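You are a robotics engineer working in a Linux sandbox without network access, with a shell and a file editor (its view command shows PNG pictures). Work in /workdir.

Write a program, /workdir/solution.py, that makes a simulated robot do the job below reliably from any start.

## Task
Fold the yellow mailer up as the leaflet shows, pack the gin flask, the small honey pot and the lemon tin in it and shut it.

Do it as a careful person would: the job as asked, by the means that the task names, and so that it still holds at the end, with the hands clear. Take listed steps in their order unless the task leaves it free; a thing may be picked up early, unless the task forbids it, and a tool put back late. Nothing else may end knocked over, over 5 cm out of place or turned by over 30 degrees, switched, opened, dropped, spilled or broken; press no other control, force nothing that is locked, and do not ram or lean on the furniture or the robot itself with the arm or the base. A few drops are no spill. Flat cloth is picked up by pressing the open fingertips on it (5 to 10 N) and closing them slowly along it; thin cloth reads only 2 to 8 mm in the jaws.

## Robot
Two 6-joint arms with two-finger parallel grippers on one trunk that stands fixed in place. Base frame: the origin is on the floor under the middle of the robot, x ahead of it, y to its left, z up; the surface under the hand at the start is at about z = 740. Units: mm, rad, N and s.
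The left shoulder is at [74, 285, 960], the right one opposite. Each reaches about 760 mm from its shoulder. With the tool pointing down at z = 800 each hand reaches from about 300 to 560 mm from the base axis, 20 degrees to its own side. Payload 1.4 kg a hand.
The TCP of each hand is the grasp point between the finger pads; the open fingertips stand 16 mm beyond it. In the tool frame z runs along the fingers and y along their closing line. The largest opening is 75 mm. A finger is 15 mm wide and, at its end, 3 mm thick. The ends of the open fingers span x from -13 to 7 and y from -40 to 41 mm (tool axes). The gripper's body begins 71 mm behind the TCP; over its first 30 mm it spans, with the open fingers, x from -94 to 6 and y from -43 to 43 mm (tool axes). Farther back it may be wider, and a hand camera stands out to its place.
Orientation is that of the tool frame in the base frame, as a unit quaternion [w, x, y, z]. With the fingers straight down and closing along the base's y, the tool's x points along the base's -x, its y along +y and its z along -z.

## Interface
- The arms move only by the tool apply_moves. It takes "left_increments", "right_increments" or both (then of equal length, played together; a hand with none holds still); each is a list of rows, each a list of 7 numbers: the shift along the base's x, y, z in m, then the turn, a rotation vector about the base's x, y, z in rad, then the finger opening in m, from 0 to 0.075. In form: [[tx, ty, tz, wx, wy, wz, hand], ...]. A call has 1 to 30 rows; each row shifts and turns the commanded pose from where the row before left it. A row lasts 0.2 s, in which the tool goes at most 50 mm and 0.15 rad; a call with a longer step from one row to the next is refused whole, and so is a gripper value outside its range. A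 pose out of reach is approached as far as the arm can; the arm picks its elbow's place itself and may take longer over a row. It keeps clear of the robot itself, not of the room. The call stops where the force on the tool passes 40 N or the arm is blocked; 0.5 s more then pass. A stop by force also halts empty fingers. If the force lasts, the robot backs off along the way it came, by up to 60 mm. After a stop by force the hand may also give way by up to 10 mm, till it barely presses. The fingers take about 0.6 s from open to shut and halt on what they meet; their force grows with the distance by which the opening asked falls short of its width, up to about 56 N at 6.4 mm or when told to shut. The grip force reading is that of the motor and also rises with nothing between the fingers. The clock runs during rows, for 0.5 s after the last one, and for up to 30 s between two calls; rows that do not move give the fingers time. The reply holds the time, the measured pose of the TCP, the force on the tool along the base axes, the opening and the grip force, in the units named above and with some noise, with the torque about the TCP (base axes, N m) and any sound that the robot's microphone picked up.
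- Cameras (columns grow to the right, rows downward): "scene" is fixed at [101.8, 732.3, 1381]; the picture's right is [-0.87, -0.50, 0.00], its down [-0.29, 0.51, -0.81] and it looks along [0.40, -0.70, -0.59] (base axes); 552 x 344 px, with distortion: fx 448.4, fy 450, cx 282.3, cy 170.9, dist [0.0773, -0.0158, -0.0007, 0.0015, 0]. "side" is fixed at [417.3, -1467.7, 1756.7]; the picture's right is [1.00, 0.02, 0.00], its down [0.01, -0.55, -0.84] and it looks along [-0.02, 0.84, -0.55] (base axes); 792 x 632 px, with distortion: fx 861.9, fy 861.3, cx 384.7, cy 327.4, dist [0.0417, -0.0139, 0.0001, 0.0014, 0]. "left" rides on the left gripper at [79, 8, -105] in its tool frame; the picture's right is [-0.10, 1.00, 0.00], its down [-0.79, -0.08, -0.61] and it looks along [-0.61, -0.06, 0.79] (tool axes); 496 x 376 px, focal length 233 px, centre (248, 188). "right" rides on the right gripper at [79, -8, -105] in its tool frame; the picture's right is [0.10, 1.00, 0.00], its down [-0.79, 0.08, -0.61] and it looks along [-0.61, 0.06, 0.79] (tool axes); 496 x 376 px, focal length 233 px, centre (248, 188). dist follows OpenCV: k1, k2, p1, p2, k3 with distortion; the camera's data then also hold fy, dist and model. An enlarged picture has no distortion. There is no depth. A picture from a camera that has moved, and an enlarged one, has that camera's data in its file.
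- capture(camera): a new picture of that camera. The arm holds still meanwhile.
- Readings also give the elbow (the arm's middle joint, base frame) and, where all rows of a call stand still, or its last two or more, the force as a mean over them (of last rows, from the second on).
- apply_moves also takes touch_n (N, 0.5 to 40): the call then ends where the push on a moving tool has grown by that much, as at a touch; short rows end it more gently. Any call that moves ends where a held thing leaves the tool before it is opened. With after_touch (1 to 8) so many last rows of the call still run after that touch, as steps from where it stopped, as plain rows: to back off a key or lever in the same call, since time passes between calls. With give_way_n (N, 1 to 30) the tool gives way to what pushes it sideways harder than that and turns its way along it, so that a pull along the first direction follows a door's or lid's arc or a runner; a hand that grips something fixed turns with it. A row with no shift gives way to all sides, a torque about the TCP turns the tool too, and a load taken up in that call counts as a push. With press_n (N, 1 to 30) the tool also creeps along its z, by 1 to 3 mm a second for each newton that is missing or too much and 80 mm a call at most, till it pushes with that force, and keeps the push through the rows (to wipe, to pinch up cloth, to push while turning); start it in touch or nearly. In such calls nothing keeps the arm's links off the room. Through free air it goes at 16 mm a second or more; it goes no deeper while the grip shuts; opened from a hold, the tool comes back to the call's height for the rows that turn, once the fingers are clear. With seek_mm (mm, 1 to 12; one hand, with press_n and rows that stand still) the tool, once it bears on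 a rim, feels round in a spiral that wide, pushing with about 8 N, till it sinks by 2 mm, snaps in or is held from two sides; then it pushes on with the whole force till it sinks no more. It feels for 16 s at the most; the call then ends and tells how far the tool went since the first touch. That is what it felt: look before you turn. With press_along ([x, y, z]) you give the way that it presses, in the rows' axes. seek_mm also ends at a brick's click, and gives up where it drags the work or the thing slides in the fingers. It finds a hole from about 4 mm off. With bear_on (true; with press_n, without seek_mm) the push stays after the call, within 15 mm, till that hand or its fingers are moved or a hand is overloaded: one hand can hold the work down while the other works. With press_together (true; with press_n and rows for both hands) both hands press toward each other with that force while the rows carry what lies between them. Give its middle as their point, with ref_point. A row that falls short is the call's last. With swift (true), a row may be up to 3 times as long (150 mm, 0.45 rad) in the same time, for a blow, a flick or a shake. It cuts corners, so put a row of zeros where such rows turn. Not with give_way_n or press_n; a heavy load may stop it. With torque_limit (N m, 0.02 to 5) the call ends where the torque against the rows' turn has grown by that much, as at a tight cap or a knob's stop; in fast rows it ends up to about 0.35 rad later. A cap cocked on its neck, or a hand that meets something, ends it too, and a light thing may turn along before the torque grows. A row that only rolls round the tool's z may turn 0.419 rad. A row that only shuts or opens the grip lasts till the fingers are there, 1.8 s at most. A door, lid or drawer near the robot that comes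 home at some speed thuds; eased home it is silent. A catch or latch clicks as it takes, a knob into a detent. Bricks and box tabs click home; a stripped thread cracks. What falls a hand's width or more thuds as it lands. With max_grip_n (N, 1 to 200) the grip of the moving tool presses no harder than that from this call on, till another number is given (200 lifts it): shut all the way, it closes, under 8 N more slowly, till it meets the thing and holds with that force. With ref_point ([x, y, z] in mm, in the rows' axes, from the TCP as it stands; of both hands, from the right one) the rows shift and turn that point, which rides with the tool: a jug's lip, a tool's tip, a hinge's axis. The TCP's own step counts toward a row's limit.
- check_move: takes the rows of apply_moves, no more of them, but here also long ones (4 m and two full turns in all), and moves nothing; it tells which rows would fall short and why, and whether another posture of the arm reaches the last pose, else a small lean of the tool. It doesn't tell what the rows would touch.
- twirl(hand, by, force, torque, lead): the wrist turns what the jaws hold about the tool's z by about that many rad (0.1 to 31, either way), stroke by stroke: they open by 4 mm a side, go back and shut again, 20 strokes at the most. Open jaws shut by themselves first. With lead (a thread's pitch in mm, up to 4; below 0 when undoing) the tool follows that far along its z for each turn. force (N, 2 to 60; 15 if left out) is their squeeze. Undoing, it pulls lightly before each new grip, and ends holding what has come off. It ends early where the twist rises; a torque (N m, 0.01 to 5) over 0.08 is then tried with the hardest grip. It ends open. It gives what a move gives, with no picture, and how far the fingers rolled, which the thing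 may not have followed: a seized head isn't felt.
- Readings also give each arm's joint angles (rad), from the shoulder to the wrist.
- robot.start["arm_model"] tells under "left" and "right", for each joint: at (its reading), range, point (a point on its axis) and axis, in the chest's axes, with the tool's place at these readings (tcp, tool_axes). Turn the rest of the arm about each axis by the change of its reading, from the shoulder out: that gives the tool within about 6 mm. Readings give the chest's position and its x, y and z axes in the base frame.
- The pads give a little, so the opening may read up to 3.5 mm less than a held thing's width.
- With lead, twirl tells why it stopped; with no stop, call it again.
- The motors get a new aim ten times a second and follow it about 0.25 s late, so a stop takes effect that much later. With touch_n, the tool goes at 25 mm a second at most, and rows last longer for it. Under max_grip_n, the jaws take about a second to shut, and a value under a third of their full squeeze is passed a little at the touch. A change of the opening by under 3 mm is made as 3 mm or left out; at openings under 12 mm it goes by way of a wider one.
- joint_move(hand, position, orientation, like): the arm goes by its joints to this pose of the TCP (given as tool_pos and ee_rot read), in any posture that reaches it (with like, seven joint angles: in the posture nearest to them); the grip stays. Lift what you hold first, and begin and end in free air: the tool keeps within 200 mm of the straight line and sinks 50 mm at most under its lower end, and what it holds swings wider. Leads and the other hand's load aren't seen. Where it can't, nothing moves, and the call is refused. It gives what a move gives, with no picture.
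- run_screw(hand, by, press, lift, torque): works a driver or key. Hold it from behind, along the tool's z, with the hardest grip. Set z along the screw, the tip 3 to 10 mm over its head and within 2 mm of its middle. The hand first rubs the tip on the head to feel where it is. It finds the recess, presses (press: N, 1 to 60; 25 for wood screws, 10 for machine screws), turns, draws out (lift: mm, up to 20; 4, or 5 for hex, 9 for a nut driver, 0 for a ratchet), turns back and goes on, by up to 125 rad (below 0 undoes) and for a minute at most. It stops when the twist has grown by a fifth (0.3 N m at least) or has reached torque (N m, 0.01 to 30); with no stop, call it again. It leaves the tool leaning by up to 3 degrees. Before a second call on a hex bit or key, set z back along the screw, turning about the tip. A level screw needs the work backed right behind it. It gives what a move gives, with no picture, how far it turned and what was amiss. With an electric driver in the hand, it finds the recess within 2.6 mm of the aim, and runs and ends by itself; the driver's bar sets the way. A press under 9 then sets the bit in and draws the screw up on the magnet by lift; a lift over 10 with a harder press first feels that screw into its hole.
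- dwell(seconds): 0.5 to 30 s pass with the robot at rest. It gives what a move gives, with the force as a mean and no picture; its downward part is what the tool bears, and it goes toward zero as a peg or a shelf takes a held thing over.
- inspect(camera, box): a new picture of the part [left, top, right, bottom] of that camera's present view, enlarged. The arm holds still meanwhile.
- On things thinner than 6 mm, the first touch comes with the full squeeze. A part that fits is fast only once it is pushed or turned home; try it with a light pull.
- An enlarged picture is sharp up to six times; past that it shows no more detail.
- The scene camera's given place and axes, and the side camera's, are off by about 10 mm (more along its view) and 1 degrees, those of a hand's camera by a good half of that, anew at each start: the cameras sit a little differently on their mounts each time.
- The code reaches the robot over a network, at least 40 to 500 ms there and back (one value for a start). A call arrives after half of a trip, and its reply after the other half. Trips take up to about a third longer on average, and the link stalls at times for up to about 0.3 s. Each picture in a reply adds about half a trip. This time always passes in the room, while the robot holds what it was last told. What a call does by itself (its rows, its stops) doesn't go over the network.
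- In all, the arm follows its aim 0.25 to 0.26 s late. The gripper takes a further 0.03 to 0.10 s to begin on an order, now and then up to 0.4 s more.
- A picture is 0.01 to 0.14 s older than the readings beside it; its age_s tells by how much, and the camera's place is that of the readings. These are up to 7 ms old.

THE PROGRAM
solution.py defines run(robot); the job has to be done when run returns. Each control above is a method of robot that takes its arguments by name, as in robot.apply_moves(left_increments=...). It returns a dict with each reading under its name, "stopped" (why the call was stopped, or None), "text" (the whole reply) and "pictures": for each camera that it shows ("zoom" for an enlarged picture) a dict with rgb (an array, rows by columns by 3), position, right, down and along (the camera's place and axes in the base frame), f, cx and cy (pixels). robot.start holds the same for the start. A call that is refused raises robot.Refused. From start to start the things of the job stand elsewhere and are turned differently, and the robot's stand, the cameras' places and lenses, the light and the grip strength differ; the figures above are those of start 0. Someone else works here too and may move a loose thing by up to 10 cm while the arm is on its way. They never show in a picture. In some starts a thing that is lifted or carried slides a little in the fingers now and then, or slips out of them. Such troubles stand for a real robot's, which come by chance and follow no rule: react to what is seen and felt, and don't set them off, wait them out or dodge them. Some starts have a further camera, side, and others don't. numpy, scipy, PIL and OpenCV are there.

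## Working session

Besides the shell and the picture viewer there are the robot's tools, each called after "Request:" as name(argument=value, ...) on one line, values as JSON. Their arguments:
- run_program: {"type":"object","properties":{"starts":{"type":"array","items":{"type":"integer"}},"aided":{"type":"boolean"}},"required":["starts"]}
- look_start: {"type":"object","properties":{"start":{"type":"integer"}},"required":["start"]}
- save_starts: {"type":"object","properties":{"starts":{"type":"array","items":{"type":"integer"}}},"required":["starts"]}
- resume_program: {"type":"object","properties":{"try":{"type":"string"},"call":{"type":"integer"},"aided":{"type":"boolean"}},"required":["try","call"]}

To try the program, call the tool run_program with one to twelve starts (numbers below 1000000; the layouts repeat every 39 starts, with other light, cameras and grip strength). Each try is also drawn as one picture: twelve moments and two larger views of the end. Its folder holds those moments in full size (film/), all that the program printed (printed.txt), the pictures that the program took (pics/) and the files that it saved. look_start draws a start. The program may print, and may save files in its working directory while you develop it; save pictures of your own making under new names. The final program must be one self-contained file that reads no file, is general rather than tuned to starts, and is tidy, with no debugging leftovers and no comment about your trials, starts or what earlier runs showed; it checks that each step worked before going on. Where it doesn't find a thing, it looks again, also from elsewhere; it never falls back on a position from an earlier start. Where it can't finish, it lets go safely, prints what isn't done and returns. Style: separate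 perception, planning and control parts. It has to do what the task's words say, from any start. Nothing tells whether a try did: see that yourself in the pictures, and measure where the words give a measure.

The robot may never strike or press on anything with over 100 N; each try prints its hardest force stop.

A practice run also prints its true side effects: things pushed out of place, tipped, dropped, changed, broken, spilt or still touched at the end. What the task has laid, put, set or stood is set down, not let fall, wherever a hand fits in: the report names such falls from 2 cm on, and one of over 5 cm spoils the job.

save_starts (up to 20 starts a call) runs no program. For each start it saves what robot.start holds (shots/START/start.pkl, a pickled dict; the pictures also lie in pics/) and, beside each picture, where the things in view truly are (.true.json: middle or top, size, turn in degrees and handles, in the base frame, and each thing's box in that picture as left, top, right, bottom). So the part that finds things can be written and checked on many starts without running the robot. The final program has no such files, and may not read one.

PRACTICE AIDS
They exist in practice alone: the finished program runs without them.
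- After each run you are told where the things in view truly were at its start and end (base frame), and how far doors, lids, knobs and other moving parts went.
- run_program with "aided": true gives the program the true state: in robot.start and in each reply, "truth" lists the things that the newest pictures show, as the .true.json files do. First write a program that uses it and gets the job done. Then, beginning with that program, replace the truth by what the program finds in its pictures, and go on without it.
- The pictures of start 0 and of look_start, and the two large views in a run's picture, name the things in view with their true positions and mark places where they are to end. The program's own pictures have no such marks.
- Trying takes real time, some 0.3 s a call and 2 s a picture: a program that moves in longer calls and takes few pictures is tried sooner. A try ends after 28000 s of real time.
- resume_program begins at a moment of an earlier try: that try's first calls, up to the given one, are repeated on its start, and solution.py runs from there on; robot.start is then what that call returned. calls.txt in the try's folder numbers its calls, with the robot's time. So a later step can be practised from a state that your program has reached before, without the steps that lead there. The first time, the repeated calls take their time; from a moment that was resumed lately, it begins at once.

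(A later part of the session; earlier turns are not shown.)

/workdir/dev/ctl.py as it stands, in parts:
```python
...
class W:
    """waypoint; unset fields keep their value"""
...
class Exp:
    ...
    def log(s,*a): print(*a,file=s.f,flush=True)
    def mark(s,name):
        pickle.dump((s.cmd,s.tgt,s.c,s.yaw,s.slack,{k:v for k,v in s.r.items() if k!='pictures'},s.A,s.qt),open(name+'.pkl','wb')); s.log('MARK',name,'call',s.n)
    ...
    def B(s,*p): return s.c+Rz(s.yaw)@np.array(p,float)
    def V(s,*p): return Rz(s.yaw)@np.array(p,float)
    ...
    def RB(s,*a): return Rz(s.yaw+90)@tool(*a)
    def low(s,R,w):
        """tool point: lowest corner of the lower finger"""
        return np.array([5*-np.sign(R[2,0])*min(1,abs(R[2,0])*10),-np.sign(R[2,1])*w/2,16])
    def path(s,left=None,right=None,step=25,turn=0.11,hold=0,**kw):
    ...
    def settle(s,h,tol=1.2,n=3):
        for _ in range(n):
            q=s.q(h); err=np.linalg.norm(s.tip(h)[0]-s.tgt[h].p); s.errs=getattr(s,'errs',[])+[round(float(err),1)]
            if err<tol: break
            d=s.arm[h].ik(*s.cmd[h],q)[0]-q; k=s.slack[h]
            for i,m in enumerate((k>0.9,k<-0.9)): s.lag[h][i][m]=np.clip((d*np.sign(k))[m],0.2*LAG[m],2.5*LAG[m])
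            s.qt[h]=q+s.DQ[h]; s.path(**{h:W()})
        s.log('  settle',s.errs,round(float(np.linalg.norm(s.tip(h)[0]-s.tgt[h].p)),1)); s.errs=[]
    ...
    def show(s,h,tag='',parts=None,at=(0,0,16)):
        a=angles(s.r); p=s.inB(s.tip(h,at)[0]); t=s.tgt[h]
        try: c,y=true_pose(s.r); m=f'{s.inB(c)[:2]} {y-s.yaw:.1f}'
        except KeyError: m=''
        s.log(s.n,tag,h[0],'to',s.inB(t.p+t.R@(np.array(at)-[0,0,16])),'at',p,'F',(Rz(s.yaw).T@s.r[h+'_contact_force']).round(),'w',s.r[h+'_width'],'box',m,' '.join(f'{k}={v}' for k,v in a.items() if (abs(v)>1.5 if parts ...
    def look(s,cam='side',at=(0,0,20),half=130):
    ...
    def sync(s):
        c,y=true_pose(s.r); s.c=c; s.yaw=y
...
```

```bash
cd /workdir; cat dev/base.py; cat dev/model.py; cat solution.py
```

```text
import numpy as np, cv2, pickle, time, os, json
from scipy.spatial.transform import Rotation as Rot
np.set_printoptions(precision=1,suppress=True,linewidth=200)
def unit(v): v=np.asarray(v,float); return v/np.linalg.norm(v)
def rv(v): return Rot.from_rotvec(v).as_matrix()
def Rz(d): return rv([0,0,np.radians(d)])
def quatR(q): return Rot.from_quat([q[1],q[2],q[3],q[0]]).as_matrix()
DOWN=np.diag([-1.,1,-1])
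def frame(z,x):
    z=unit(z); x=np.asarray(x,float); x=unit(x-z*(x@z)); return np.column_stack([x,np.cross(z,x),z])
def proj(p,P):
    d=np.asarray(P,float)-p['position']; w=d@p['along']; x=d@p['right']/w; y=d@p['down']/w
    if 'dist' in p:
        k1,k2,p1,p2,k3=p['dist']; r2=x*x+y*y; f=1+k1*r2+k2*r2*r2
        x,y=x*f+2*p1*x*y+p2*(r2+2*x*x),y*f+p1*(r2+2*y*y)+2*p2*x*y
    return np.stack([x*p['f']+p['cx'],y*p.get('fy',p['f'])+p['cy']],-1)
def loadpic(path):
    p=json.load(open(path[:-4]+'.json'))
    for k in ['position','right','down','along']: p[k]=np.array(p[k])
    p['rgb']=cv2.imread(path)[:,:,::-1].copy(); return p
class Bot:
    def __init__(s,robot):
        s.robot=robot; s.r=robot.start; s.f=open('log.txt','w')
        s.cmd={h:[s.pos(h),s.rot(h),s.r[h+'_width']] for h in ['left','right']}
        s.hist=[]; s.n=0
    def log(s,*a): print(*a,file=s.f,flush=True)
    def pos(s,h): return np.array(s.r[h+'_tool_pos'],float)
    def rot(s,h): return quatR(s.r[h+'_ee_rot'])
    def force(s,h): return np.array(s.r[h+'_contact_force'],float)
    def go(s,left=None,right=None,step=25,turn=0.12,n=1,**kw):
        tg={h:t for h,t in [('left',left),('right',right)] if t is not None}
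        N=n; rows={}
        for h,t in tg.items():
            c=s.cmd[h]; t=tg[h]=[c[i] if i>=len(t) or t[i] is None else (np.array(t[i],float) if i<2 else t[i]) for i in range(3)]
            w=Rot.from_matrix(t[1]@c[1].T).as_rotvec(); d=t[0]-c[0]
            N=max(N,int(np.ceil(np.linalg.norm(d)/step)),int(np.ceil(np.linalg.norm(w)/turn))); rows[h]=(d,w,t[2])
        for k in range(0,N,30):
            m=min(30,N-k)
            s.r=s.robot.apply_moves(**{h+'_increments':[[*(d/N/1000),*(w/N),g/1000]]*m for h,(d,w,g) in rows.items()},**kw); s.n+=1
            if s.r['stopped']: s.log('STOP',s.r['stopped']); break
        for h,t in tg.items():
            s.cmd[h]=t if not s.r['stopped'] else [s.pos(h),s.rot(h),t[2]]
        s.hist.append(({h:list(c) for h,c in s.cmd.items()},{k:v for k,v in s.r.items() if k not in('pictures','text')}))
        if 'click' in s.r['text'] or 'sound' in s.r['text']: s.log('SOUND',[l for l in s.r['text'].split('\n') if 'click' in l or 'sound' in l])
        return s.r
    def zoom(s,cam,P,half):
        p=s.robot.start['pictures'][cam] if cam in('scene','side') else None
        c=proj(p,P); h=half*p['f']/((np.array(P)-p['position'])@p['along']); a=p['rgb'].shape[1]/p['rgb'].shape[0]
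        s.r={**s.r,**s.robot.inspect(camera=cam,box=[float(x) for x in(c[0]-h*a,c[1]-h,c[0]+h*a,c[1]+h)])}; s.n+=1
        return s.r['pictures']['zoom']
    def cap(s,cam):
        s.r={**s.r,**s.robot.capture(camera=cam)}; s.n+=1; return s.r['pictures'][cam]
    def save(s): pickle.dump(s.hist,open('hist.pkl','wb'))
class Arm:
    def __init__(s,m,chest=(0,0,960)):
        I=[0,1,3,4,5,6]; s.I=I
        s.at=np.array(m['at'])[I]; s.lim=np.array(m['range'])[I]; s.pt=np.array(m['point'])[I]+chest
        s.ax=np.array(m['axis'])[I]; s.ax/=np.linalg.norm(s.ax,axis=1)[:,None]
        s.tcp=np.array(m['tcp'])+chest; u,_,v=np.linalg.svd(np.array(m['tool_axes']).T); s.R0=u@v
    def fk(s,q,full=False):
        R=np.eye(3); t=np.zeros(3); P=[];A=[]
        for i in range(6):
            P.append(R@s.pt[i]+t); A.append(R@s.ax[i])
            a=s.ax[i]; th=q[i]-s.at[i]; K=np.array([[0,-a[2],a[1]],[a[2],0,-a[0]],[-a[1],a[0],0]])
            r=np.eye(3)+np.sin(th)*K+(1-np.cos(th))*K@K
            t=t+R@(s.pt[i]-r@s.pt[i]); R=R@r
        p=R@s.tcp+t
        if full: return p,R@s.R0,np.array(P),np.array(A)
        return p,R@s.R0
    def jac(s,q):
        p,R,P,A=s.fk(q,True); return np.vstack([np.cross(A,p-P).T,A.T])
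    def ik(s,p,R,q=None,it=40):
        q=s.at.copy() if q is None else np.array(q,float)
        for _ in range(it):
            p0,R0,P,A=s.fk(q,True); e=np.r_[(p-p0)/200,Rot.from_matrix(R@R0.T).as_rotvec()]
            if np.abs(e).max()<2e-4: break
            J=np.vstack([np.cross(A,p0-P).T/200,A.T])
            d=np.linalg.solve(J.T@J+1e-3*np.eye(6),J.T@e); d*=min(1,0.5/np.abs(d).max())
            q=np.clip(q+d,s.lim[:,0],s.lim[:,1])
        return q,np.abs(e).max()
def q6(r,h): return np.array(r[h+'_joint angles'])[[0,1,3,4,5,6]]
def tool(yaw=0,pitch=0,roll=0):
    """yaw about z; pitch>0: fingers point away from the camera side (forward); roll>0: fingers point left"""
    return Rz(yaw)@rv([0,-np.radians(pitch),0])@rv([np.radians(roll),0,0])@DOWN
SPH=np.array([(0,1,0,0,10,6),(0,1,-8,3,-10,11),(0,1,-12,5,-35,15),(0,1,-45,8,-45,13),(0,1,-85,6,-55,12),(0,1,-5,10,-58,12),
    (0,2,-5,28,-72,15),(0,2,-84,30,-72,15),(0,2,-44,28,-72,15),
    (0,0,-44,0,-100,30),(0,0,-44,0,-135,31),(0,0,-44,0,-170,32),(0,0,87,0,-116,18),(0,0,45,0,-116,8),(0,0,10,0,-116,8),(0,0,-85,0,-95,14),
    (1,0,70,0,-76,34),(1,0,35,0,-72,30),(1,0,65,0,-45,32),(1,0,-4,0,-3,47),(1,2,9,8,0,42),
    (2,0,-45,0,20,45),(2,0,-100,0,35,42),(2,0,-160,0,40,42)],float)
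_m=SPH[SPH[:,1]>0].copy(); _m[:,3]*=-1; SPG=np.r_[SPH[:,1]==1,-1.*(_m[:,1]==1)]; SPH=np.vstack([SPH,_m])
def spheres(arm,h,q,g):
    p,R,P,Ax=arm.fk(q,True); head=(1 if h=='left' else -1)*Ax[4]; pitch=Ax[3]; f=unit(P[3]-P[2])
    O=np.array([p,P[3],P[3]]); M=np.array([R,np.column_stack([head,pitch,np.cross(head,pitch)]),np.column_stack([f,pitch,np.cross(f,pitch)])])
    loc=SPH[:,2:5].copy(); loc[:,1]+=SPG*g/2; i=SPH[:,0].astype(int)
    return O[i]+np.einsum('sij,sj->si',M[i],loc)
def gap(a,b): return (np.linalg.norm(a[:,None]-b[None],axis=2)-SPH[:,5][:,None]-SPH[:,5]).min()
from base import *
T=3.0; ZT=740.0
def mir(p): return [(-x,y) for x,y in p]
def sym(p): return p+mir(p)[::-1]
def flipy(p): return [(x,-y) for x,y in p]
EAR=[(90,57.4),(136,57.4),(139,60.8),(139,93),(114.5,108),(90,109.3)]
WING=[(82,114),(92,117),(102.5,125.3),(116,139.5),(129.6,158.3),(129.6,192.7),(82,209.6)]
# name: parent, hinge point, hinge axis, outline
PANELS={'base':(None,None,None,[(93.3,-54),(93.3,54),(-93.3,54),(-93.3,-54)]),
 'front':('base',(0,-54),(-1,0),sym([(90,-54),(90,-111.2),(10.5,-111.2),(7.4,-103.8),(0.1,-100.7)])),
 'back':('base',(0,54),(1,0),sym([(90,54),(90,112)])),
 'lid':('back',(0,112),(1,0),sym([(82,112),(82,216.7)])),
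 'tuck':('lid',(0,216.7),(1,0),sym([(76.6,216.7),(76.6,249),(75,256.5),(70.7,263),(64.2,267.3),(56.6,268.8)]))}
for s,k in((1,'R'),(-1,'L')):
    m=(lambda p:p) if s>0 else mir
    PANELS['fe'+k]=('front',(90*s,0),(0,-s),m(flipy(EAR)))
    PANELS['be'+k]=('back',(90*s,0),(0,-s),m(EAR))
    PANELS['out'+k]=('base',(93.3*s,0),(0,-s),m([(93.3,-55.2),(151.3,-55.2),(151.3,55.2),(93.3,55.2)]))
    PANELS['top'+k]=('out'+k,(151.3*s,0),(0,-s),m([(151.3,-51.2),(158.2,-51),(158.2,51),(151.3,51.2)]))
    PANELS['in'+k]=('top'+k,(158.2*s,0),(0,-s),m([(158.2,-51),(213,-48.3),(213,48.3),(158.2,51)]))
    PANELS['wing'+k]=('lid',(82*s,0),(0,-s),m(WING))
LONG={'front':'front wall','back':'back wall','lid':'lid','tuck':'tuck flap'}
for k,n in(('R','right'),('L','left')):
    LONG.update({'fe'+k:n+' front ear','be'+k:n+' back ear','out'+k:n+' outer wall','top'+k:n+' wall top','in'+k:n+' inner wall','wing'+k:n+' lid wing'})
SHORT={'yellow mailer '+v:k for k,v in LONG.items()}
def angles(r): return {SHORT[t['name']]:t['now'] for t in r['truth'] if t['name'] in SHORT}
def true_pose(r):
    th={t['name']:t for t in r['truth']}; m=th['yellow mailer']; c=np.array(m['centre'],float); c[2]=741.5
    num=0j
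    for n,t in th.items():
        if n in SHORT and PANELS[SHORT[n]][0]=='base':
            a=complex(*PANELS[SHORT[n]][1]); b=complex(*(np.array(t['pivot'])-c)[:2]); num+=b*a.conjugate()
    y=m['yaw']
    if abs(num)>0: y=y+0.5*((np.degrees(np.angle(num))-y+180)%360-180)
    return c,y
def panel_frames(ang):
    F={'base':(np.eye(3),np.zeros(3))}
    for n,(par,p,a,_) in PANELS.items():
        if par:
            R,t=F[par]; r=rv(np.radians(ang.get(n,0))*np.array([*a,0.])); p=np.array([*p,0.])
            F[n]=(R@r,t+R@(p-r@p))
    return F
def flat_edges(step=4):
    """outline samples of the flat blank: points, outward normals"""
    polys=[np.array(v[3],'f4') for v in PANELS.values()]; P=[];N=[]
    for po in polys:
        sg=np.sign(cv2.contourArea(po,True))
        for a,b in zip(po,np.roll(po,-1,0)):
            L=np.linalg.norm(b-a)
            if L<6: continue
            d=(b-a)/L; n=sg*np.array([d[1],-d[0]])
            for t in np.linspace(2.5,L-2.5,max(1,int(L/step))):
                p=a+d*t
                if all(cv2.pointPolygonTest(q,tuple(map(float,p+n*k)),False)<0 for q in polys for k in(2,6)): P.append([*p,1.5]);N.append([*n,0])
    return np.array(P),np.array(N)
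FP,FN=flat_edges()
def yellow(rgb):
    f=rgb.astype('f4'); return np.minimum(f[...,0],f[...,1]*1.15)-f[...,2]
def samp(im,uv): return cv2.remap(im,uv[...,0].astype('f4'),uv[...,1].astype('f4'),cv2.INTER_LINEAR,borderValue=float('nan'))
def moved(p,x):
    R=rv(x[3:]); q=dict(p); q['position']=p['position']+x[:3]
    for k in('right','down','along'): q[k]=R@p[k]
    return q
def fit_cam(p,c,yaw,x0=None,radii=(40,30,20,12,8,5,3,3),dark=None):
    """camera pose correction from the flat blank at a known place"""
    Y=cv2.GaussianBlur(yellow(p['rgb']),(0,0),0.7); G=p['rgb'].astype('f4').mean(2)
    lev=np.percentile(Y[Y>30],60); Y=np.clip(Y/lev,-0.1,1.1)
    R=Rz(yaw); P=FP@R.T+c; N=FN@R.T; x=np.zeros(6) if x0 is None else x0.copy()
    white=np.percentile(G,80)
    for rad in radii:
        q=moved(p,x); uv=proj(q,P-0.5); uv=proj(q,P)-0.5
        t=proj(q,P+np.cross([0,0,1],N))-0.5-uv; n=np.stack([t[:,1],-t[:,0]],1); n/=np.linalg.norm(n,axis=1)[:,None]
        n*=np.sign(((proj(q,P+N)-0.5-uv)*n).sum(1))[:,None]
        s=np.arange(-rad-4,rad+4.1,0.5); S=uv[:,None]+s[None,:,None]*n[:,None]
        y=samp(Y,S); g=samp(G,S)
        d=(y[:,6:-10]-y[:,10:-6]); ok=(g[:,16:]>0.45*white)&(y[:,16:]<0.4)
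        d=np.nan_to_num(d*ok); ss=s[8:-8]
        j=np.argmax(d*np.exp(-0.3*(ss/rad)**2),1); i=np.arange(len(j)); good=(d[i,j]>0.3)&(j>0)&(j<len(ss)-1)&((P-q['position'])@q['along']>20)
        j=np.clip(j,1,len(ss)-2); a,b,cc=d[i,j-1],d[i,j],d[i,j+1]
        off=ss[j]+0.5*np.clip(0.5*(a-cc)/(a-2*b+cc-1e-9),-1,1)
        tgt=uv+off[:,None]*n
        f=lambda x:((proj(moved(p,x),P[good])-0.5-tgt[good])*n[good]).sum(1)
        for it in range(4):
            r=f(x); J=np.stack([(f(x+e)-r)/e.sum() for e in np.diag([.1,.1,.1,1e-3,1e-3,1e-3])],1)
            w=1/(1+(r/(0.2*rad))**2); pr=np.diag([1/15**2]*3+[1/0.08**2]*3)*(0.3*rad)**2*3
            x=x-np.linalg.solve(J.T@(J*w[:,None])+pr,J.T@(w*r)+pr@x)
    r=f(x); return x,np.sum(np.abs(r)<1),np.median(np.abs(r)),(np.flatnonzero(good),r)
def draw(p,c,yaw,ang={},k=2,col=(0,0,255)):
    im=cv2.resize(p['rgb'][:,:,::-1].copy(),None,fx=k,fy=k,interpolation=cv2.INTER_CUBIC); R=Rz(yaw)
    for n,(r,t) in panel_frames(ang).items():
        P=np.array([[x,y,1.5] for x,y in PANELS[n][3]]); P=(P@r.T+t)@R.T+c
        if ((P-p['position'])@p['along']).min()>5: cv2.polylines(im,[((proj(p,P)*k-0.5)*16).astype('i4')],True,col,1,cv2.LINE_AA,4)
    return im
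import sys; sys.path.insert(0,'/workdir/dev')
from ctl import *
@guard
def run(robot):
    e=Exp(robot,'028_start0/held'); B=e.B; V=e.V; P=['front']; X=45
    def arc(t,r,f=0): t=np.radians(t); u=np.array([0,-np.cos(t),np.sin(t)]); return W(B(X,-54,0)+V(*u)*r,F=-V(*u)*f,at=a)
    for pitch,roll,F in((0,15,6),):
        w=30 if roll>10 else 44; R=e.RB(90,pitch,-roll); a=e.low(R,w); e.sync()
        e.path(right=[W(B(X,-125,25),R,w,at=a,F=(0,0,0)),W(B(X,-116,7),at=a)],step=15); e.settle('right')
        e.path(right=[W(B(X,-116,-1),at=a),W(F=V(0,0,-6))],step=3); e.look('right',a,12)
        e.path(right=[W(B(X,-111,-1),at=a,F=V(0,F*0.7,-6)),W(F=V(0,F,-3)),W(F=V(0,F,0))],step=3); e.show('right',(pitch,roll,F),at=a); e.look('right',a,12); e.look('side',(X,-111,0),15)
        for t in(3,5,7):
            e.path(right=arc(t,57,F),step=3); e.show('right',t,P,at=a); e.look('right',a,12)
        e.path(right=arc(15,75)); e.A={}
```

View /workdir/start0/pics/000_side.png

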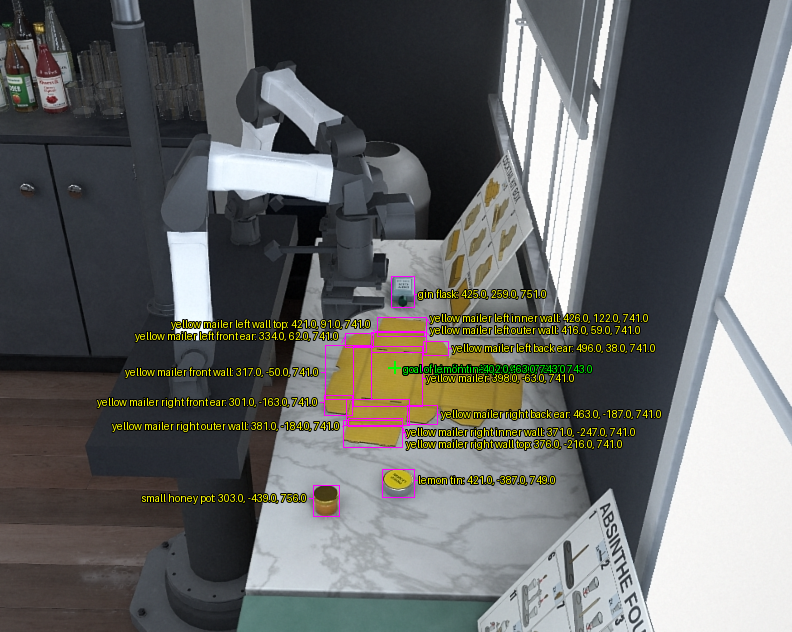

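View /workdir/v/a.png

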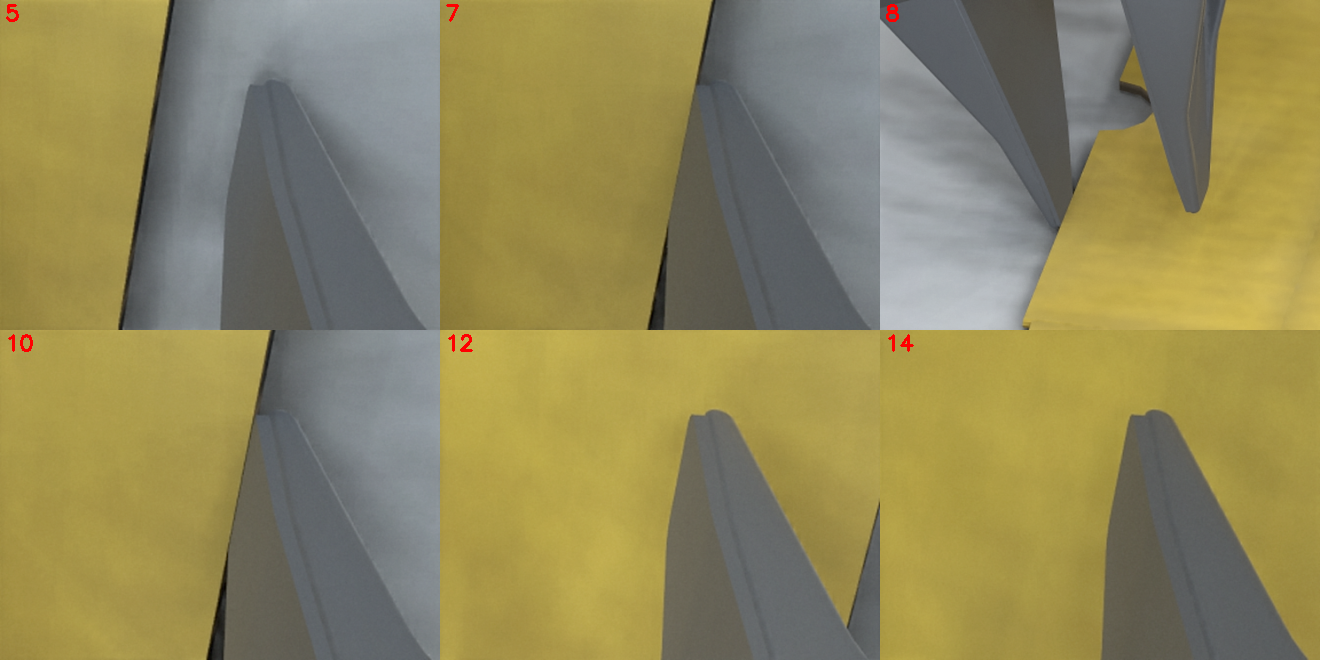

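```bash
cd /workdir; cat runs/019_start0/log.txt | cut -c1-220 | head -40; cat last.sh; cat > solution.py <<'E'
import sys; sys.path.insert(0,'/workdir/dev')
from ctl import *
@guard
def run(robot):
    e=Exp(robot,'028_start0/held'); B=e.B; V=e.V; P=['front']; X=45
    def arc(t,r,f=0): t=np.radians(t); u=np.array([0,-np.cos(t),np.sin(t)]); return W(B(X,-54,0)+V(*u)*r,F=-V(*u)*f,at=a)
    for roll,F,end in((4,6,14),(4,11,14),(15,6,14),(15,11,14),(0,8,14),(-4,8,14)):
        w=44 if roll>10 else 30; R=e.RB(90,0,-roll); a=np.array([0,e.low(e.RB(90,0,-10),w)[1],16]); e.sync()
        if roll<8: R=e.RB(90,0,-roll); w=0; a=np.array([0,-2.5*np.sign(a[1]),16])
        try:
            e.path(right=[W(B(X,-125,35),R,w,at=a,F=(0,0,0)),W(B(X,-117,7),at=a)],step=15); e.settle('right')
        except RuntimeError as x: e.log('ERR',x); break
        e.path(right=[W(B(X,-117,-1),at=a),W(F=V(0,0,-6))],step=3)
        e.path(right=[W(B(X,-111,-1),at=a,F=V(0,F*0.7,-6)),W(F=V(0,F,-4))],step=3); e.show('right',(roll,F),P,at=a)
        e.path(right=arc(end,57,F),step=25); e.show('right','lift',P,at=a)
        for k in range(3): e.r=robot.dwell(seconds=0.5); e.n+=1; e.show('right','dwell',P,at=a)
        e.path(right=arc(15,75)); e.A={}
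E
```

```text
2  l tgt [-50.   0. -40.] at [-46.6   2.4   0.7] F [-4.2 -6.8 15.1] w 75.0 box [ 0.4 -0.2] 0.2 {}
MARK held call 2
3 t15 r tgt [211.5  -0.   -3.1] at [213.7   3.1   1.5] F [ 1.2 -0.   4.3] w 30.1 box [ 0.4 -0.2] 0.2 {}
4  r tgt [171.5  -0.   -0.1] at [195.5   2.7   1. ] F [ 6.7 -3.1  4.1] w 30.6 box [0.3 0.8] 0.2 {}
5 3 r tgt [171.4  -0.    8.7] at [195.8   2.4   0.8] F [ 7.2  1.8 -2.2] w 30.6 box [0.3 0.8] 0.2 {'inR': -0.0, 'topR': -0.0, 'outR': 0.0}
6 6 r tgt [171.    0.   13.6] at [195.9   1.8   4.1] F [ 6.9  1.5 -2.7] w 30.6 box [-0.7  0.6] 0.2 {'inR': -0.0, 'topR': -0.0, 'outR': 1.5}
7 10 r tgt [170.1   0.   20. ] at [195.    2.5  10.7] F [ 6.6  1.1 -3.3] w 30.6 box [-0.7  0.6] 0.2 {'inR': 1.9, 'topR': 2.2, 'outR': 2.4}
8 20 r tgt [165.9   0.   35.7] at [191.1   2.8  27.3] F [ 6.7  0.3 -1.3] w 30.6 box [-0.7  0.6] 0.2 {'inR': 8.9, 'topR': 9.3, 'outR': 3.9}
9 30 r tgt [159.1  -0.   50.4] at [184.7   2.9  42.6] F [ 4.5  1.2 -0.2] w 30.6 box [-0.7  0.6] 0.2 {'inR': 14.7, 'topR': 15.8, 'outR': 6.0}
10 45 r tgt [144.3  -0.   69.6] at [148.2  -3.9  62.6] F [ 0.1  1.6 -1.3] w 30.1 box [-0.7  0.6] 0.2 {'topR': 11.2, 'inR': -1.6, 'outR': 0.1}
13 back r tgt [225.5   0.   93.9] at [224.6  -4.1  87.3] F [-1.   1.9 -2.5] w 30.1 box [-0.7  0.6] 0.2 {'inR': -1.6, 'topR': 11.2, 'outR': 0.1}
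14 t25 r tgt [212.4   0.   -0.7] at [212.9   3.2   4.5] F [-0.6 -0.3  3. ] w 30.1 box [0. 0.] 0.0 {'topR': 11.2}
15  r tgt [172.4   0.    2.3] at [189.9   5.1   4.1] F [6.3 0.9 2.3] w 30.6 box [0. 0.] 0.0 {'inR': 1.9, 'topR': 15.1}
16 3 r tgt [172.3   0.   11.2] at [181.6   3.6   5.3] F [ 2.3  3.1 -0.8] w 30.4 box [0. 0.] 0.0 {'inR': 4.2, 'topR': 19.9, 'outR': 2.3}
17 6 r tgt [171.9   0.   16.1] at [178.8   2.4  10.9] F [ 1.4  4.4 -2.2] w 30.4 box [0. 0.] 0.0 {'inR': 4.0, 'topR': 19.8, 'outR': 5.6}
18 10 r tgt [171.    0.   22.5] at [177.3   2.5  17.3] F [ 1.4  1.8 -1.1] w 30.4 box [0. 0.] 0.0 {'inR': 4.5, 'topR': 20.9, 'outR': 7.7}
19 20 r tgt [166.8   0.   38.1] at [172.6  -1.   31. ] F [ 1.5  0.3 -4.4] w 30.4 box [0. 0.] 0.0 {'inR': 5.7, 'topR': 23.4, 'outR': 11.4}
20 30 r tgt [159.9   0.   52.8] at [165.5  -2.3  44.3] F [ 1.9 -0.3 -2.7] w 30.4 box [0. 0.] 0.0 {'inR': 7.6, 'topR': 27.0, 'outR': 15.6}
21 45 r tgt [145.2  -0.   72.1] at [150.1  -1.   65.9] F [-0.   6.6 -3.7] w 30.4 box [0. 0.] 0.0 {'inR': 7.6, 'topR': 27.2, 'outR': 28.2}
22 60 r tgt [125.9   0.   86.9] at [132.4  -1.4  80. ] F [ 2.1  1.  -2.5] w 30.4 box [0. 0.] 0.0 {'inR': 7.8, 'topR': 27.7, 'outR': 41.7}
25 back r tgt [226.4   0.   96.3] at [223.7  -3.6  92.9] F [-1.5 -5.5 -1.1] w 30.1 box [0. 0.] 0.0 {'inR': 0.9, 'topR': 13.3, 'outR': 15.7}
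MARK end call 26
#!/bin/bash
cat $(ls -d /workdir/runs/*|tail -1)/log.txt
```

Request:
resume_program(try="028_start0", call=2, aided=true)

```text
start 0: the program ran to its end; ended at 68 s after 53 calls; force stops 0; side effects: kit box is still touched; kit box back is still touched; kit box front is still touched; picture: runs/030_start0/film.png
truly, at the start (base frame, mm): yellow mailer middle [398.0, -63.0, 741.0], turned -98.0 degrees; gin flask middle [425.0, 259.0, 751.0], turned 180.0 degrees; yellow mailer inside top [402.0, -63.0, 743.0], turned -98.0 degrees; small honey pot middle [303.0, -439.0, 756.0], turned 156.0 degrees; lemon tin middle [421.0, -387.0, 749.0], turned 136.0 degrees; yellow mailer left front ear middle [334.0, 62.0, 741.0], turned to -0.0 degrees (shut 90.0, open 0.0); yellow mailer front wall middle [317.0, -50.0, 741.0], turned to 0.0 degrees (shut 90.0, open 0.0); yellow mailer left outer wall middle [416.0, 59.0, 741.0], turned to -0.0 degrees (shut 90.0, open 0.0); yellow mailer left wall top middle [421.0, 91.0, 741.0], turned to 0.0 degrees (shut 90.0, open 0.0); yellow mailer right inner wall middle [371.0, -247.0, 741.0], turned to 0.0 degrees (shut 90.0, open 0.0); yellow mailer right wall top middle [376.0, -216.0, 741.0], turned to 0.0 degrees (shut 90.0, open 0.0); yellow mailer right front ear middle [301.0, -163.0, 741.0], turned to -0.0 degrees (shut 90.0, open 0.0); yellow mailer right outer wall middle [381.0, -184.0, 741.0], turned to -0.0 degrees (shut 90.0, open 0.0); yellow mailer left inner wall middle [426.0, 122.0, 741.0], turned to 0.0 degrees (shut 90.0, open 0.0); yellow mailer left back ear middle [496.0, 38.0, 741.0], turned to 0.0 degrees (shut 90.0, open 0.0); yellow mailer right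 back ear middle [463.0, -187.0, 741.0], turned to 0.0 degrees (shut 90.0, open 0.0)
truly, at the end (base frame, mm): yellow mailer middle [407.0, -65.0, 741.0], turned -95.0 degrees; gin flask middle [425.0, 259.0, 751.0], turned 180.0 degrees; yellow mailer inside top [411.0, -66.0, 743.0], turned -95.0 degrees; small honey pot middle [303.0, -439.0, 756.0], turned 156.0 degrees; lemon tin middle [421.0, -387.0, 749.0], turned 136.0 degrees; yellow mailer front wall middle [325.0, -58.0, 742.0], turned to 0.3 degrees (shut 90.0, open 0.0); yellow mailer left outer wall middle [418.0, 57.0, 742.0], turned to 0.3 degrees (shut 90.0, open 0.0); yellow mailer right front ear middle [316.0, -171.0, 742.0], turned to 0.0 degrees (shut 90.0, open 0.0); yellow mailer left back ear middle [498.0, 41.0, 742.0], turned to 0.3 degrees (shut 90.0, open 0.0); yellow mailer back wall middle [490.0, -73.0, 741.0], turned to 0.0 degrees (shut 90.0, open 0.0); yellow mailer left wall top middle [420.0, 89.0, 742.0], turned to -0.0 degrees (shut 90.0, open 0.0); yellow mailer left front ear middle [336.0, 55.0, 742.0], turned to 0.0 degrees (shut 90.0, open 0.0); yellow mailer left inner wall middle [423.0, 121.0, 742.0], turned to -0.0 degrees (shut 90.0, open 0.0); yellow mailer right outer wall middle [396.0, -187.0, 742.0], turned to 0.2 degrees (shut 90.0, open 0.0); yellow mailer left lid wing middle [580.0, 23.0, 742.0], turned to 0.0 degrees (shut 90.0, open 0.0); yellow mailer lid middle [571.0, -80.0, 742.0], turned to 0.0 degrees (shut 90.0, open 0.0)
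truly, parts that move: yellow mailer left front ear turns from 90 (shut) to 0 (open) degrees: -0 at the start, -0 to -0 on the way, 0 at the end; yellow mailer front wall turns from 90 (shut) to 0 (open) degrees: 0 at the start, 0 to 1.1 on the way, 0.3 at the end; yellow mailer left outer wall turns from 90 (shut) to 0 (open) degrees: -0 at the start, -0 to 0.3 on the way, 0.3 at the end; yellow mailer left wall top turns from 90 (shut) to 0 (open) degrees: 0 at the start, 0 to 0 on the way, -0 at the end; yellow mailer right inner wall turns from 90 (shut) to 0 (open) degrees: 0 at the start, 0 to 0 on the way, 0 at the end; yellow mailer right wall top turns from 90 (shut) to 0 (open) degrees: 0 at the start, 0 to 0 on the way, -0 at the end; yellow mailer right front ear turns from 90 (shut) to 0 (open) degrees: -0 at the start, -0 to -0 on the way, 0 at the end; yellow mailer right outer wall turns from 90 (shut) to 0 (open) degrees: -0 at the start, -0 to 0.4 on the way, 0.2 at the end
ERR stopped
```

```bash
cd /workdir; ./last.sh
```

```text
  settle [5.9, 1.6, 2.1] 2.7
6 (4, 6) r to [  45. -111.   -1.] at [  42.7 -107.5   -0.1] F [ 3. -8.  0.] w 0.0 box [-0.1  1. ] 0.0 front=-0.0
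7 lift r to [  45.  -109.3   13.8] at [ 36.4 -80.6  22.4] F [-5.  1. -4.] w 0.0 box [-0.3  2. ] 0.3 front=1.1
8 dwell r to [  45.  -109.3   13.8] at [ 33.3 -77.8  24.1] F [-3.  1. -2.] w 0.0 box [-0.3  2. ] 0.3 front=1.1
9 dwell r to [  45.  -109.3   13.8] at [ 33.3 -77.8  24.1] F [-4.  1. -2.] w 0.0 box [-0.3  2. ] 0.3 front=1.1
10 dwell r to [  45.  -109.3   13.8] at [ 33.4 -77.8  24.1] F [-3.  2. -1.] w 0.0 box [-0.3  2. ] 0.3 front=1.1
  settle [2.3, 1.2] 1.2
15 (4, 11) r to [  45. -111.   -1.] at [  46.9 -102.8    0.3] F [  4. -13.   3.] w 0.0 box [0.6 3.1] 1.6 front=0.5
16 lift r to [  45.  -109.3   13.8] at [ 35.8 -71.1  23.9] F [-1. -1. -2.] w 0.0 box [0.4 4.1] 1.8 front=0.1
17 dwell r to [  45.  -109.3   13.8] at [ 29.6 -55.7  29.9] F [-1.  1. -2.] w 0.0 box [0.4 4.1] 1.8 front=0.1
18 dwell r to [  45.  -109.3   13.8] at [ 29.6 -55.6  29.9] F [-1. -1. -2.] w 0.0 box [0.4 4.1] 1.8 front=0.1
19 dwell r to [  45.  -109.3   13.8] at [ 29.5 -55.6  30. ] F [-1.  0. -2.] w 0.0 box [0.4 4.1] 1.8 front=0.1
  settle [1.4, 2.5, 1.3] 4.4
26 (15, 6) r to [  45. -111.   -1.] at [  43.9 -108.3    0.3] F [ 5. -9.  6.] w 44.2 box [0. 0.] 0.1 front=-0.0
27 lift r to [  45.  -109.3   13.8] at [ 37.4 -91.2  20.4] F [-1. -1. -2.] w 43.7 box [0. 0.] 0.1 front=0.6
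28 dwell r to [  45.  -109.3   13.8] at [ 34.8 -85.1  22.7] F [-1.  0. -1.] w 43.7 box [0. 0.] 0.1 front=0.6
29 dwell r to [  45.  -109.3   13.8] at [ 34.8 -85.1  22.7] F [-1.  0. -2.] w 43.7 box [0. 0.] 0.1 front=0.6
30 dwell r to [  45.  -109.3   13.8] at [ 34.8 -85.   22.8] F [-2. -0. -2.] w 43.7 box [0. 0.] 0.1 front=0.6
  settle [1.1] 1.1
34 (15, 11) r to [  45. -111.   -1.] at [  44.2 -106.3    0.3] F [  5. -14.   6.] w 44.4 box [0.9 1.1] 0.0 front=0.5
35 lift r to [  45.  -109.3   13.8] at [ 42.1 -83.3  19. ] F [-1. -1. -4.] w 43.7 box [0.8 2.1] 0.8 front=-0.0
36 dwell r to [  45.  -109.3   13.8] at [ 40.  -74.7  24.7] F [ 3. -3. -3.] w 43.5 box [0.8 2.1] 0.8 front=0.0
37 dwell r to [  45.  -109.3   13.8] at [ 40.  -74.6  24.7] F [ 4. -5. -2.] w 43.5 box [0.8 2.1] 0.8 front=0.0
38 dwell r to [  45.  -109.3   13.8] at [ 39.9 -74.6  24.8] F [ 4. -4. -2.] w 43.5 box [0.8 2.1] 0.8 front=0.0
  settle [2.4, 2.6, 1.2] 1.2
44 (0, 8) r to [  45. -111.   -1.] at [  44.9 -107.3   -0.7] F [  5. -12.   4.] w 0.0 box [-0.1  1. ] 0.0 front=-0.0
45 lift r to [  45.  -109.3   13.8] at [ 41.3 -85.8  16.5] F [ 1. -2. -3.] w 0.0 box [-0.1  1. ] 0.2 front=0.4
46 dwell r to [  45.  -109.3   13.8] at [ 31.6 -66.9  21.6] F [-3.  2. -3.] w 0.0 box [-0.1  1. ] 0.2 front=0.4
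47 dwell r to [  45.  -109.3   13.8] at [ 31.6 -66.8  21.7] F [-2.  1. -3.] w 0.0 box [-0.1  1. ] 0.2 front=0.4
48 dwell r to [  45.  -109.3   13.8] at [ 31.6 -66.7  21.8] F [-2.  0. -2.] w 0.0 box [-0.1  1. ] 0.2 front=0.4
  settle [0.9] 0.9
TEXT ['right hand out of reach, approached as far as the arm can: row 4 (row 4: the arm would meet the other arm; short by 11.0 mm and 0.035 rad)']
```

```bash
cd /workdir; for r in 024 025 026 027 028 029; do echo == $r; cat runs/${r}_start0/log.txt | grep -v settle | cut -c1-150 | head -24; done
```

```text
== 024
TEXT ["right hand out of reach, approached as far as the arm can: row 14 (row 14: the arm would meet the robot's body; short by 15.0 mm and 0.07 rad)"
== 025
2  r to [ 50. -90.  50.] at [ 52.4 -91.8  47.7] F [0. 0. 1.] w 0.0 box [ 0.4 -0.2] 0.2 
3  r to [ 50.  -90.    1.5] at [ 53.  -92.8   1.8] F [ 2. -1.  9.] w 0.0 box [-0.7  0.6] 0.2 
4 (0, 0, -8) r to [ 50.  -90.    1.5] at [ 53.1 -94.1   1.2] F [ 3. -3. 18.] w 0.0 box [-0.7  0.6] 0.2 
5 (0, 0, -18) r to [ 50.  -90.    1.5] at [ 54.9 -95.3  -0.6] F [ 4. -4. 26.] w 0.0 box [-0.7  0.6] 0.2 
6 (8, 0, -18) r to [ 50.  -90.    1.5] at [ 61.9 -98.5  -4.5] F [-1. -5. 28.] w 0.0 box [-0.7  0.6] 0.2 
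7 (-8, 0, -18) r to [ 50.  -90.    1.5] at [ 51.5 -95.4   1. ] F [12. -3. 23.] w 0.0 box [-0.7  0.6] 0.2 
8 (0, 8, -18) r to [ 50.  -90.    1.5] at [ 55.5 -92.    0.9] F [ 2. -8. 23.] w 0.0 box [-0.7  0.6] 0.2 
9 (0, -8, -18) r to [ 50.  -90.    1.5] at [  57.7 -101.7   -4.3] F [ 4.  2. 27.] w 0.0 box [-0.7  0.6] 0.2 
10 (0, 0, 0) r to [ 50.  -90.    1.5] at [ 53.  -92.9   1.8] F [ 5. -3.  9.] w 0.0 box [-0.7  0.6] 0.2 
12  r to [240.  20.  50.] at [240.4  20.   48.7] F [-0. -6.  1.] w 0.0 box [-0.7  0.6] 0.1 
13  r to [240.   20.   -1.5] at [240.9  17.9  -2.7] F [ 0. -1.  5.] w 0.0 box [-0.7  0.6] 0.1 
14 (0, 0, -8) r to [240.   20.   -1.5] at [241.4  17.4  -3.4] F [-1. -2. 11.] w 0.0 box [-0.7  0.6] 0.1 
15 (0, 0, -18) r to [240.   20.   -1.5] at [241.1  16.5  -4.4] F [ 1.  0. 23.] w 0.0 box [-0.7  0.6] 0.1 
16 (8, 0, -18) r to [240.   20.   -1.5] at [244.2  15.9  -4.6] F [-7.  0. 20.] w 0.0 box [-0.7  0.6] 0.1 
17 (-8, 0, -18) r to [240.   20.   -1.5] at [237.   16.4  -3.7] F [ 8.  0. 20.] w 0.0 box [-0.7  0.6] 0.1 
18 (0, 8, -18) r to [240.   20.   -1.5] at [242.9  18.3  -4.1] F [-0. -9. 16.] w 0.0 box [-0.7  0.6] 0.1 
19 (0, -8, -18) r to [240.   20.   -1.5] at [239.3  10.2  -5.7] F [ 1.  5. 26.] w 0.0 box [-0.7  0.6] 0.1 
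20 (0, 0, 0) r to [240.   20.   -1.5] at [239.5  17.8  -2.7] F [ 0. -1.  4.] w 0.0 box [-0.7  0.6] 0.1 
22  r to [170. 150.  50.] at [169.8 150.   50.3] F [ 1. -8.  0.] w 0.0 box [-0.7  0.6] 0.0 
23  r to [170.  150.   -1.5] at [170.3 148.4  -1.5] F [ 1. -2.  4.] w 0.0 box [-0.7  0.6] 0.0 
24 (0, 0, -8) r to [170.  150.   -1.5] at [171.2 147.4  -3.7] F [ 2. -0. 10.] w 0.0 box [-0.7  0.6] 0.0 
25 (0, 0, -18) r to [170.  150.   -1.5] at [171.5 146.   -5.5] F [ 0. -0. 21.] w 0.0 box [-0.7  0.6] 0.0 
26 (8, 0, -18) r to [170.  150.   -1.5] at [176.3 146.4  -6.1] F [-6. -3. 20.] w 0.0 box [-0.7  0.6] 0.0 
27 (-8, 0, -18) r to [170.  150.   -1.5] at [167.5 145.8  -4.6] F [ 8. -2. 20.] w 0.0 box [-0.7  0.6] 0.0 
== 026
2  l to [-40.  25.   4.] at [-44.8  20.7   0.2] F [ 2.  2. 16.] w 59.8 box [ 0.4 -0.2] 0.2 
MARK held call 2
3  r to [  40.  -120.    -0.5] at [  42.1 -122.7   -0.1] F [ 2. -1.  8.] w 24.2 box [ 0.4 -0.2] 0.2 
4  r to [  40.  -110.    -0.5] at [ 36.7 -88.8   7.3] F [ 1. -2.  1.] w 24.2 box [0.3 0.8] 0.2 
5 5 r to [  40.  -110.8    5. ] at [ 34.5 -88.7  12.9] F [-1.  3. -4.] w 24.2 box [0.3 0.8] 0.2 front=-0.0
6 15 r to [  40.  -109.1   14.8] at [ 36.3 -87.8  22.1] F [ 3. -2. -1.] w 24.2 box [0.3 0.8] 0.2 front=-0.0
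7 30 r to [  40.  -103.4   28.5] at [ 38.7 -87.7  31.7] F [-1. -0. -5.] w 24.2 box [0.3 0.8] 0.2 front=-0.0
8 45 r to [ 40.  -94.3  40.3] at [ 41.3 -84.3  40.6] F [-0.  0. -3.] w 24.2 box [0.3 0.8] 0.2 front=-0.0
9 60 r to [ 40.  -82.5  49.4] at [ 45.  -78.7  46.5] F [-1. -1. -2.] w 24.2 box [0.3 0.8] 0.2 front=-0.0
11 back r to [  40.  -108.6   65.1] at [  41.  -107.8   64.2] F [-4.  4. -2.] w 24.2 box [0.3 0.8] 0.2 front=-0.0
MARK scooped call 11
== 027
2  l to [-40.  25.   4.] at [-44.8  20.4   0.1] F [-0. -3. 15.] w 60.0 box [ 0.4 -0.2] 0.2 
MARK held call 2
5  r to [  40. -116.    7.] at [  39.3 -115.7    7.5] F [-0.  1. -4.] w 24.2 box [0.3 0.8] 0.2 
6  r to [  40. -116.   -1.] at [  40.1 -116.8   -0.4] F [0. 0. 8.] w 23.9 box [0.3 0.8] 0.2 
8  r to [  40. -111.   -1.] at [  42.2 -108.3    0.1] F [  3. -10.   6.] w 24.6 box [0.3 0.8] 0.2 
9 4 r to [  40. -111.   -1.] at [  42.1 -108.1    0.3] F [ 1. -6.  5.] w 24.6 box [0.3 0.8] 0.2 
10 2 r to [  40. -111.   -1.] at [  41.8 -108.     0.6] F [ 4. -7.  2.] w 24.6 box [0.3 0.8] 0.2 
11 0 r to [  40. -111.   -1.] at [  42.  -107.4    0.7] F [ 1. -7. -0.] w 24.6 box [0.3 0.8] 0.2 
12 3 r to [  40.  -110.9    3. ] at [  41.9 -107.3    3.2] F [-2. -3. -5.] w 24.6 box [0.3 0.8] 0.3 front=2.6
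13 8 r to [  40.  -110.4    7.9] at [ 40.3 -96.3  10.7] F [ 0. -2. -4.] w 24.2 box [0.3 0.8] 0.3 front=0.5
14 15 r to [  40.  -109.1   14.8] at [ 34.2 -84.   23.8] F [ 0. -1. -3.] w 24.2 box [0.3 0.8] 0.3 front=0.5
15 30 r to [  40.  -103.4   28.5] at [ 38.4 -83.8  34.3] F [-1. -1. -4.] w 24.2 box [0.3 0.8] 0.3 front=0.5
16 45 r to [ 40.  -94.3  40.3] at [ 41.7 -82.2  42.1] F [ 1. -2. -3.] w 24.2 box [0.3 0.8] 0.3 front=0.5
17 60 r to [ 40.  -82.5  49.4] at [ 44.8 -78.2  46.9] F [ 0. -1. -2.] w 24.2 box [0.3 0.8] 0.3 front=0.5
19 back r to [  40.  -108.6   65.1] at [  39.4 -108.    66.7] F [-5.  3. -1.] w 24.2 box [0.3 0.8] 0.3 front=0.5
MARK scooped call 19
== 028
2  l to [-45.  25.   4.] at [-51.2  19.1  -1.2] F [ 1. -0. 22.] w 69.7 box [ 0.4 -0.2] 0.2 
MARK held call 2
5 (15, 15, 10) r to [  45. -111.   -1.] at [ 38.2 -76.1  12.5] F [ 2. -2. -1.] w 30.1 box [0.4 4.1] 1.9 
     -> [-0.0, -1.0, -0.0, -1.9, -0.0, 0.5, -0.0]
15 (0, 15, 6) r to [  45. -111.   -1.] at [  45.1 -107.7    1.2] F [-1. -6.  0.] w 30.6 box [0. 0.] 0.0 
     -> [2.7, -5.3, 0.9, -1.2, 0.9, 1.3, 0.8]
22 (0, 15, 10) r to [  45. -111.   -1.] at [  46.9 -104.8    1.8] F [ 2. -9.  0.] w 30.8 box [0.8 2.1] 1.1 
     -> [4.0, -6.1, 8.1, -6.4, -0.0, -1.7, -0.0]
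TEXT ['right hand out of reach, approached as far as the arm can: row 8 (row 8: the arm would meet the other arm; short by 12.0 mm and 0.035 rad)']
== 029
6 (0, 15, 6) r to [  45. -111.   -1.] at [  45.5 -107.3    1.5] F [ 5. -7.  1.] w 30.6 box [-0.1  1. ] 0.0 
9 3 r to [  45.  -110.9    3. ] at [  45.5 -107.     3.6] F [ 0. -6. -4.] w 30.6 box [-0.1  1. ] 0.0 front=2.2
11 5 r to [  45.  -110.8    5. ] at [ 43.1 -95.8   9.7] F [-1. -2. -3.] w 30.1 box [-0.1  1. ] 0.0 front=0.9
13 7 r to [  45.  -110.6    6.9] at [ 37.3 -83.9  17. ] F [-1. -1. -4.] w 30.1 box [-0.1  1. ] 0.0 front=0.9
```

```bash
cd /workdir
cat > solution.py <<'E'
import sys; sys.path.insert(0,'/workdir/dev')
from ctl import *
@guard
def run(robot):
    e=Exp(robot,'028_start0/held'); B=e.B; V=e.V; P=['front']; X=45
    e.path(left=W(F=V(0,-8,-26))); e.show('left')
    def arc(t,r,f=0): t=np.radians(t); u=np.array([0,-np.cos(t),np.sin(t)]); return W(B(X,-54,0)+V(*u)*r,F=-V(*u)*f,at=a)
    for roll,F in((12,15),(12,20)):
        w=36; R=e.RB(90,0,-roll); a=e.low(R,w); e.sync()
        e.path(right=[W(B(X,-125,35),R,w,at=a,F=(0,0,0)),W(B(X,-117,7),at=a)],step=15); e.settle('right')
        e.path(right=[W(B(X,-117,-1),at=a),W(F=V(0,0,-7))],step=3); e.show('right','plant',P,at=a)
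        e.path(right=[W(B(X,-111,-1),at=a,F=V(0,8,-7)),W(F=V(0,F,-7))],step=3); e.show('right',(roll,F),P,at=a)
        for fz in(-4,-1): e.path(right=W(F=V(0,F,fz))); e.show('right',fz,P,at=a)
        for t in (1,3,5,7,9,12,15,18,22,26,30,36,44):
            e.path(right=arc(t,57,F),step=1); e.show('right',t,P,at=a)
            if t>4 and e.A['front']<2: break
        e.path(right=W(F=(0,0,0))); e.path(right=arc(t+10,85)); e.show('right','off')
        if e.A['front']>4: break
    P=['front','feR']
    def arc(t,r,f=0): t=np.radians(t); u=np.array([np.cos(t),0,np.sin(t)]); return W(B(90,-78,0)+V(*u)*r,F=-V(*u)*f,at=a)
    e.path(left=W(F=V(0,0,-20)))
    for roll,F in((12,6),(12,10)):
        w=36; R=e.RB(0,0,roll); a=e.low(R,w); e.sync()
        e.path(right=[W(B(152,-78,45),R,w,at=a,F=(0,0,0)),W(B(145,-78,7),at=a)],step=15); e.settle('right')
        e.path(right=[W(B(145,-78,-1),at=a),W(F=V(0,0,-6))],step=3); e.show('right','plant',P,at=a)
        e.path(right=[W(B(139,-78,-1),at=a,F=V(-F,0,-6))],step=3); e.show('right',(roll,F),P,at=a)
        for fz in(-3,0): e.path(right=W(F=V(-F,0,fz))); e.show('right',fz,P,at=a)
        for t in (2,5,8,12,16,20,26,32,40,50):
            e.path(right=arc(t,49,F),step=1.5); e.show('right',t,P,at=a)
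            if t>6 and e.A['feR']+e.A['front']<2: break
        e.path(right=W(F=(0,0,0))); e.path(right=arc(t+10,85)); e.show('right','off')
        if e.A['feR']>4: break
    e.look('side'); e.mark('end')
E
```

```text
(no output)
```

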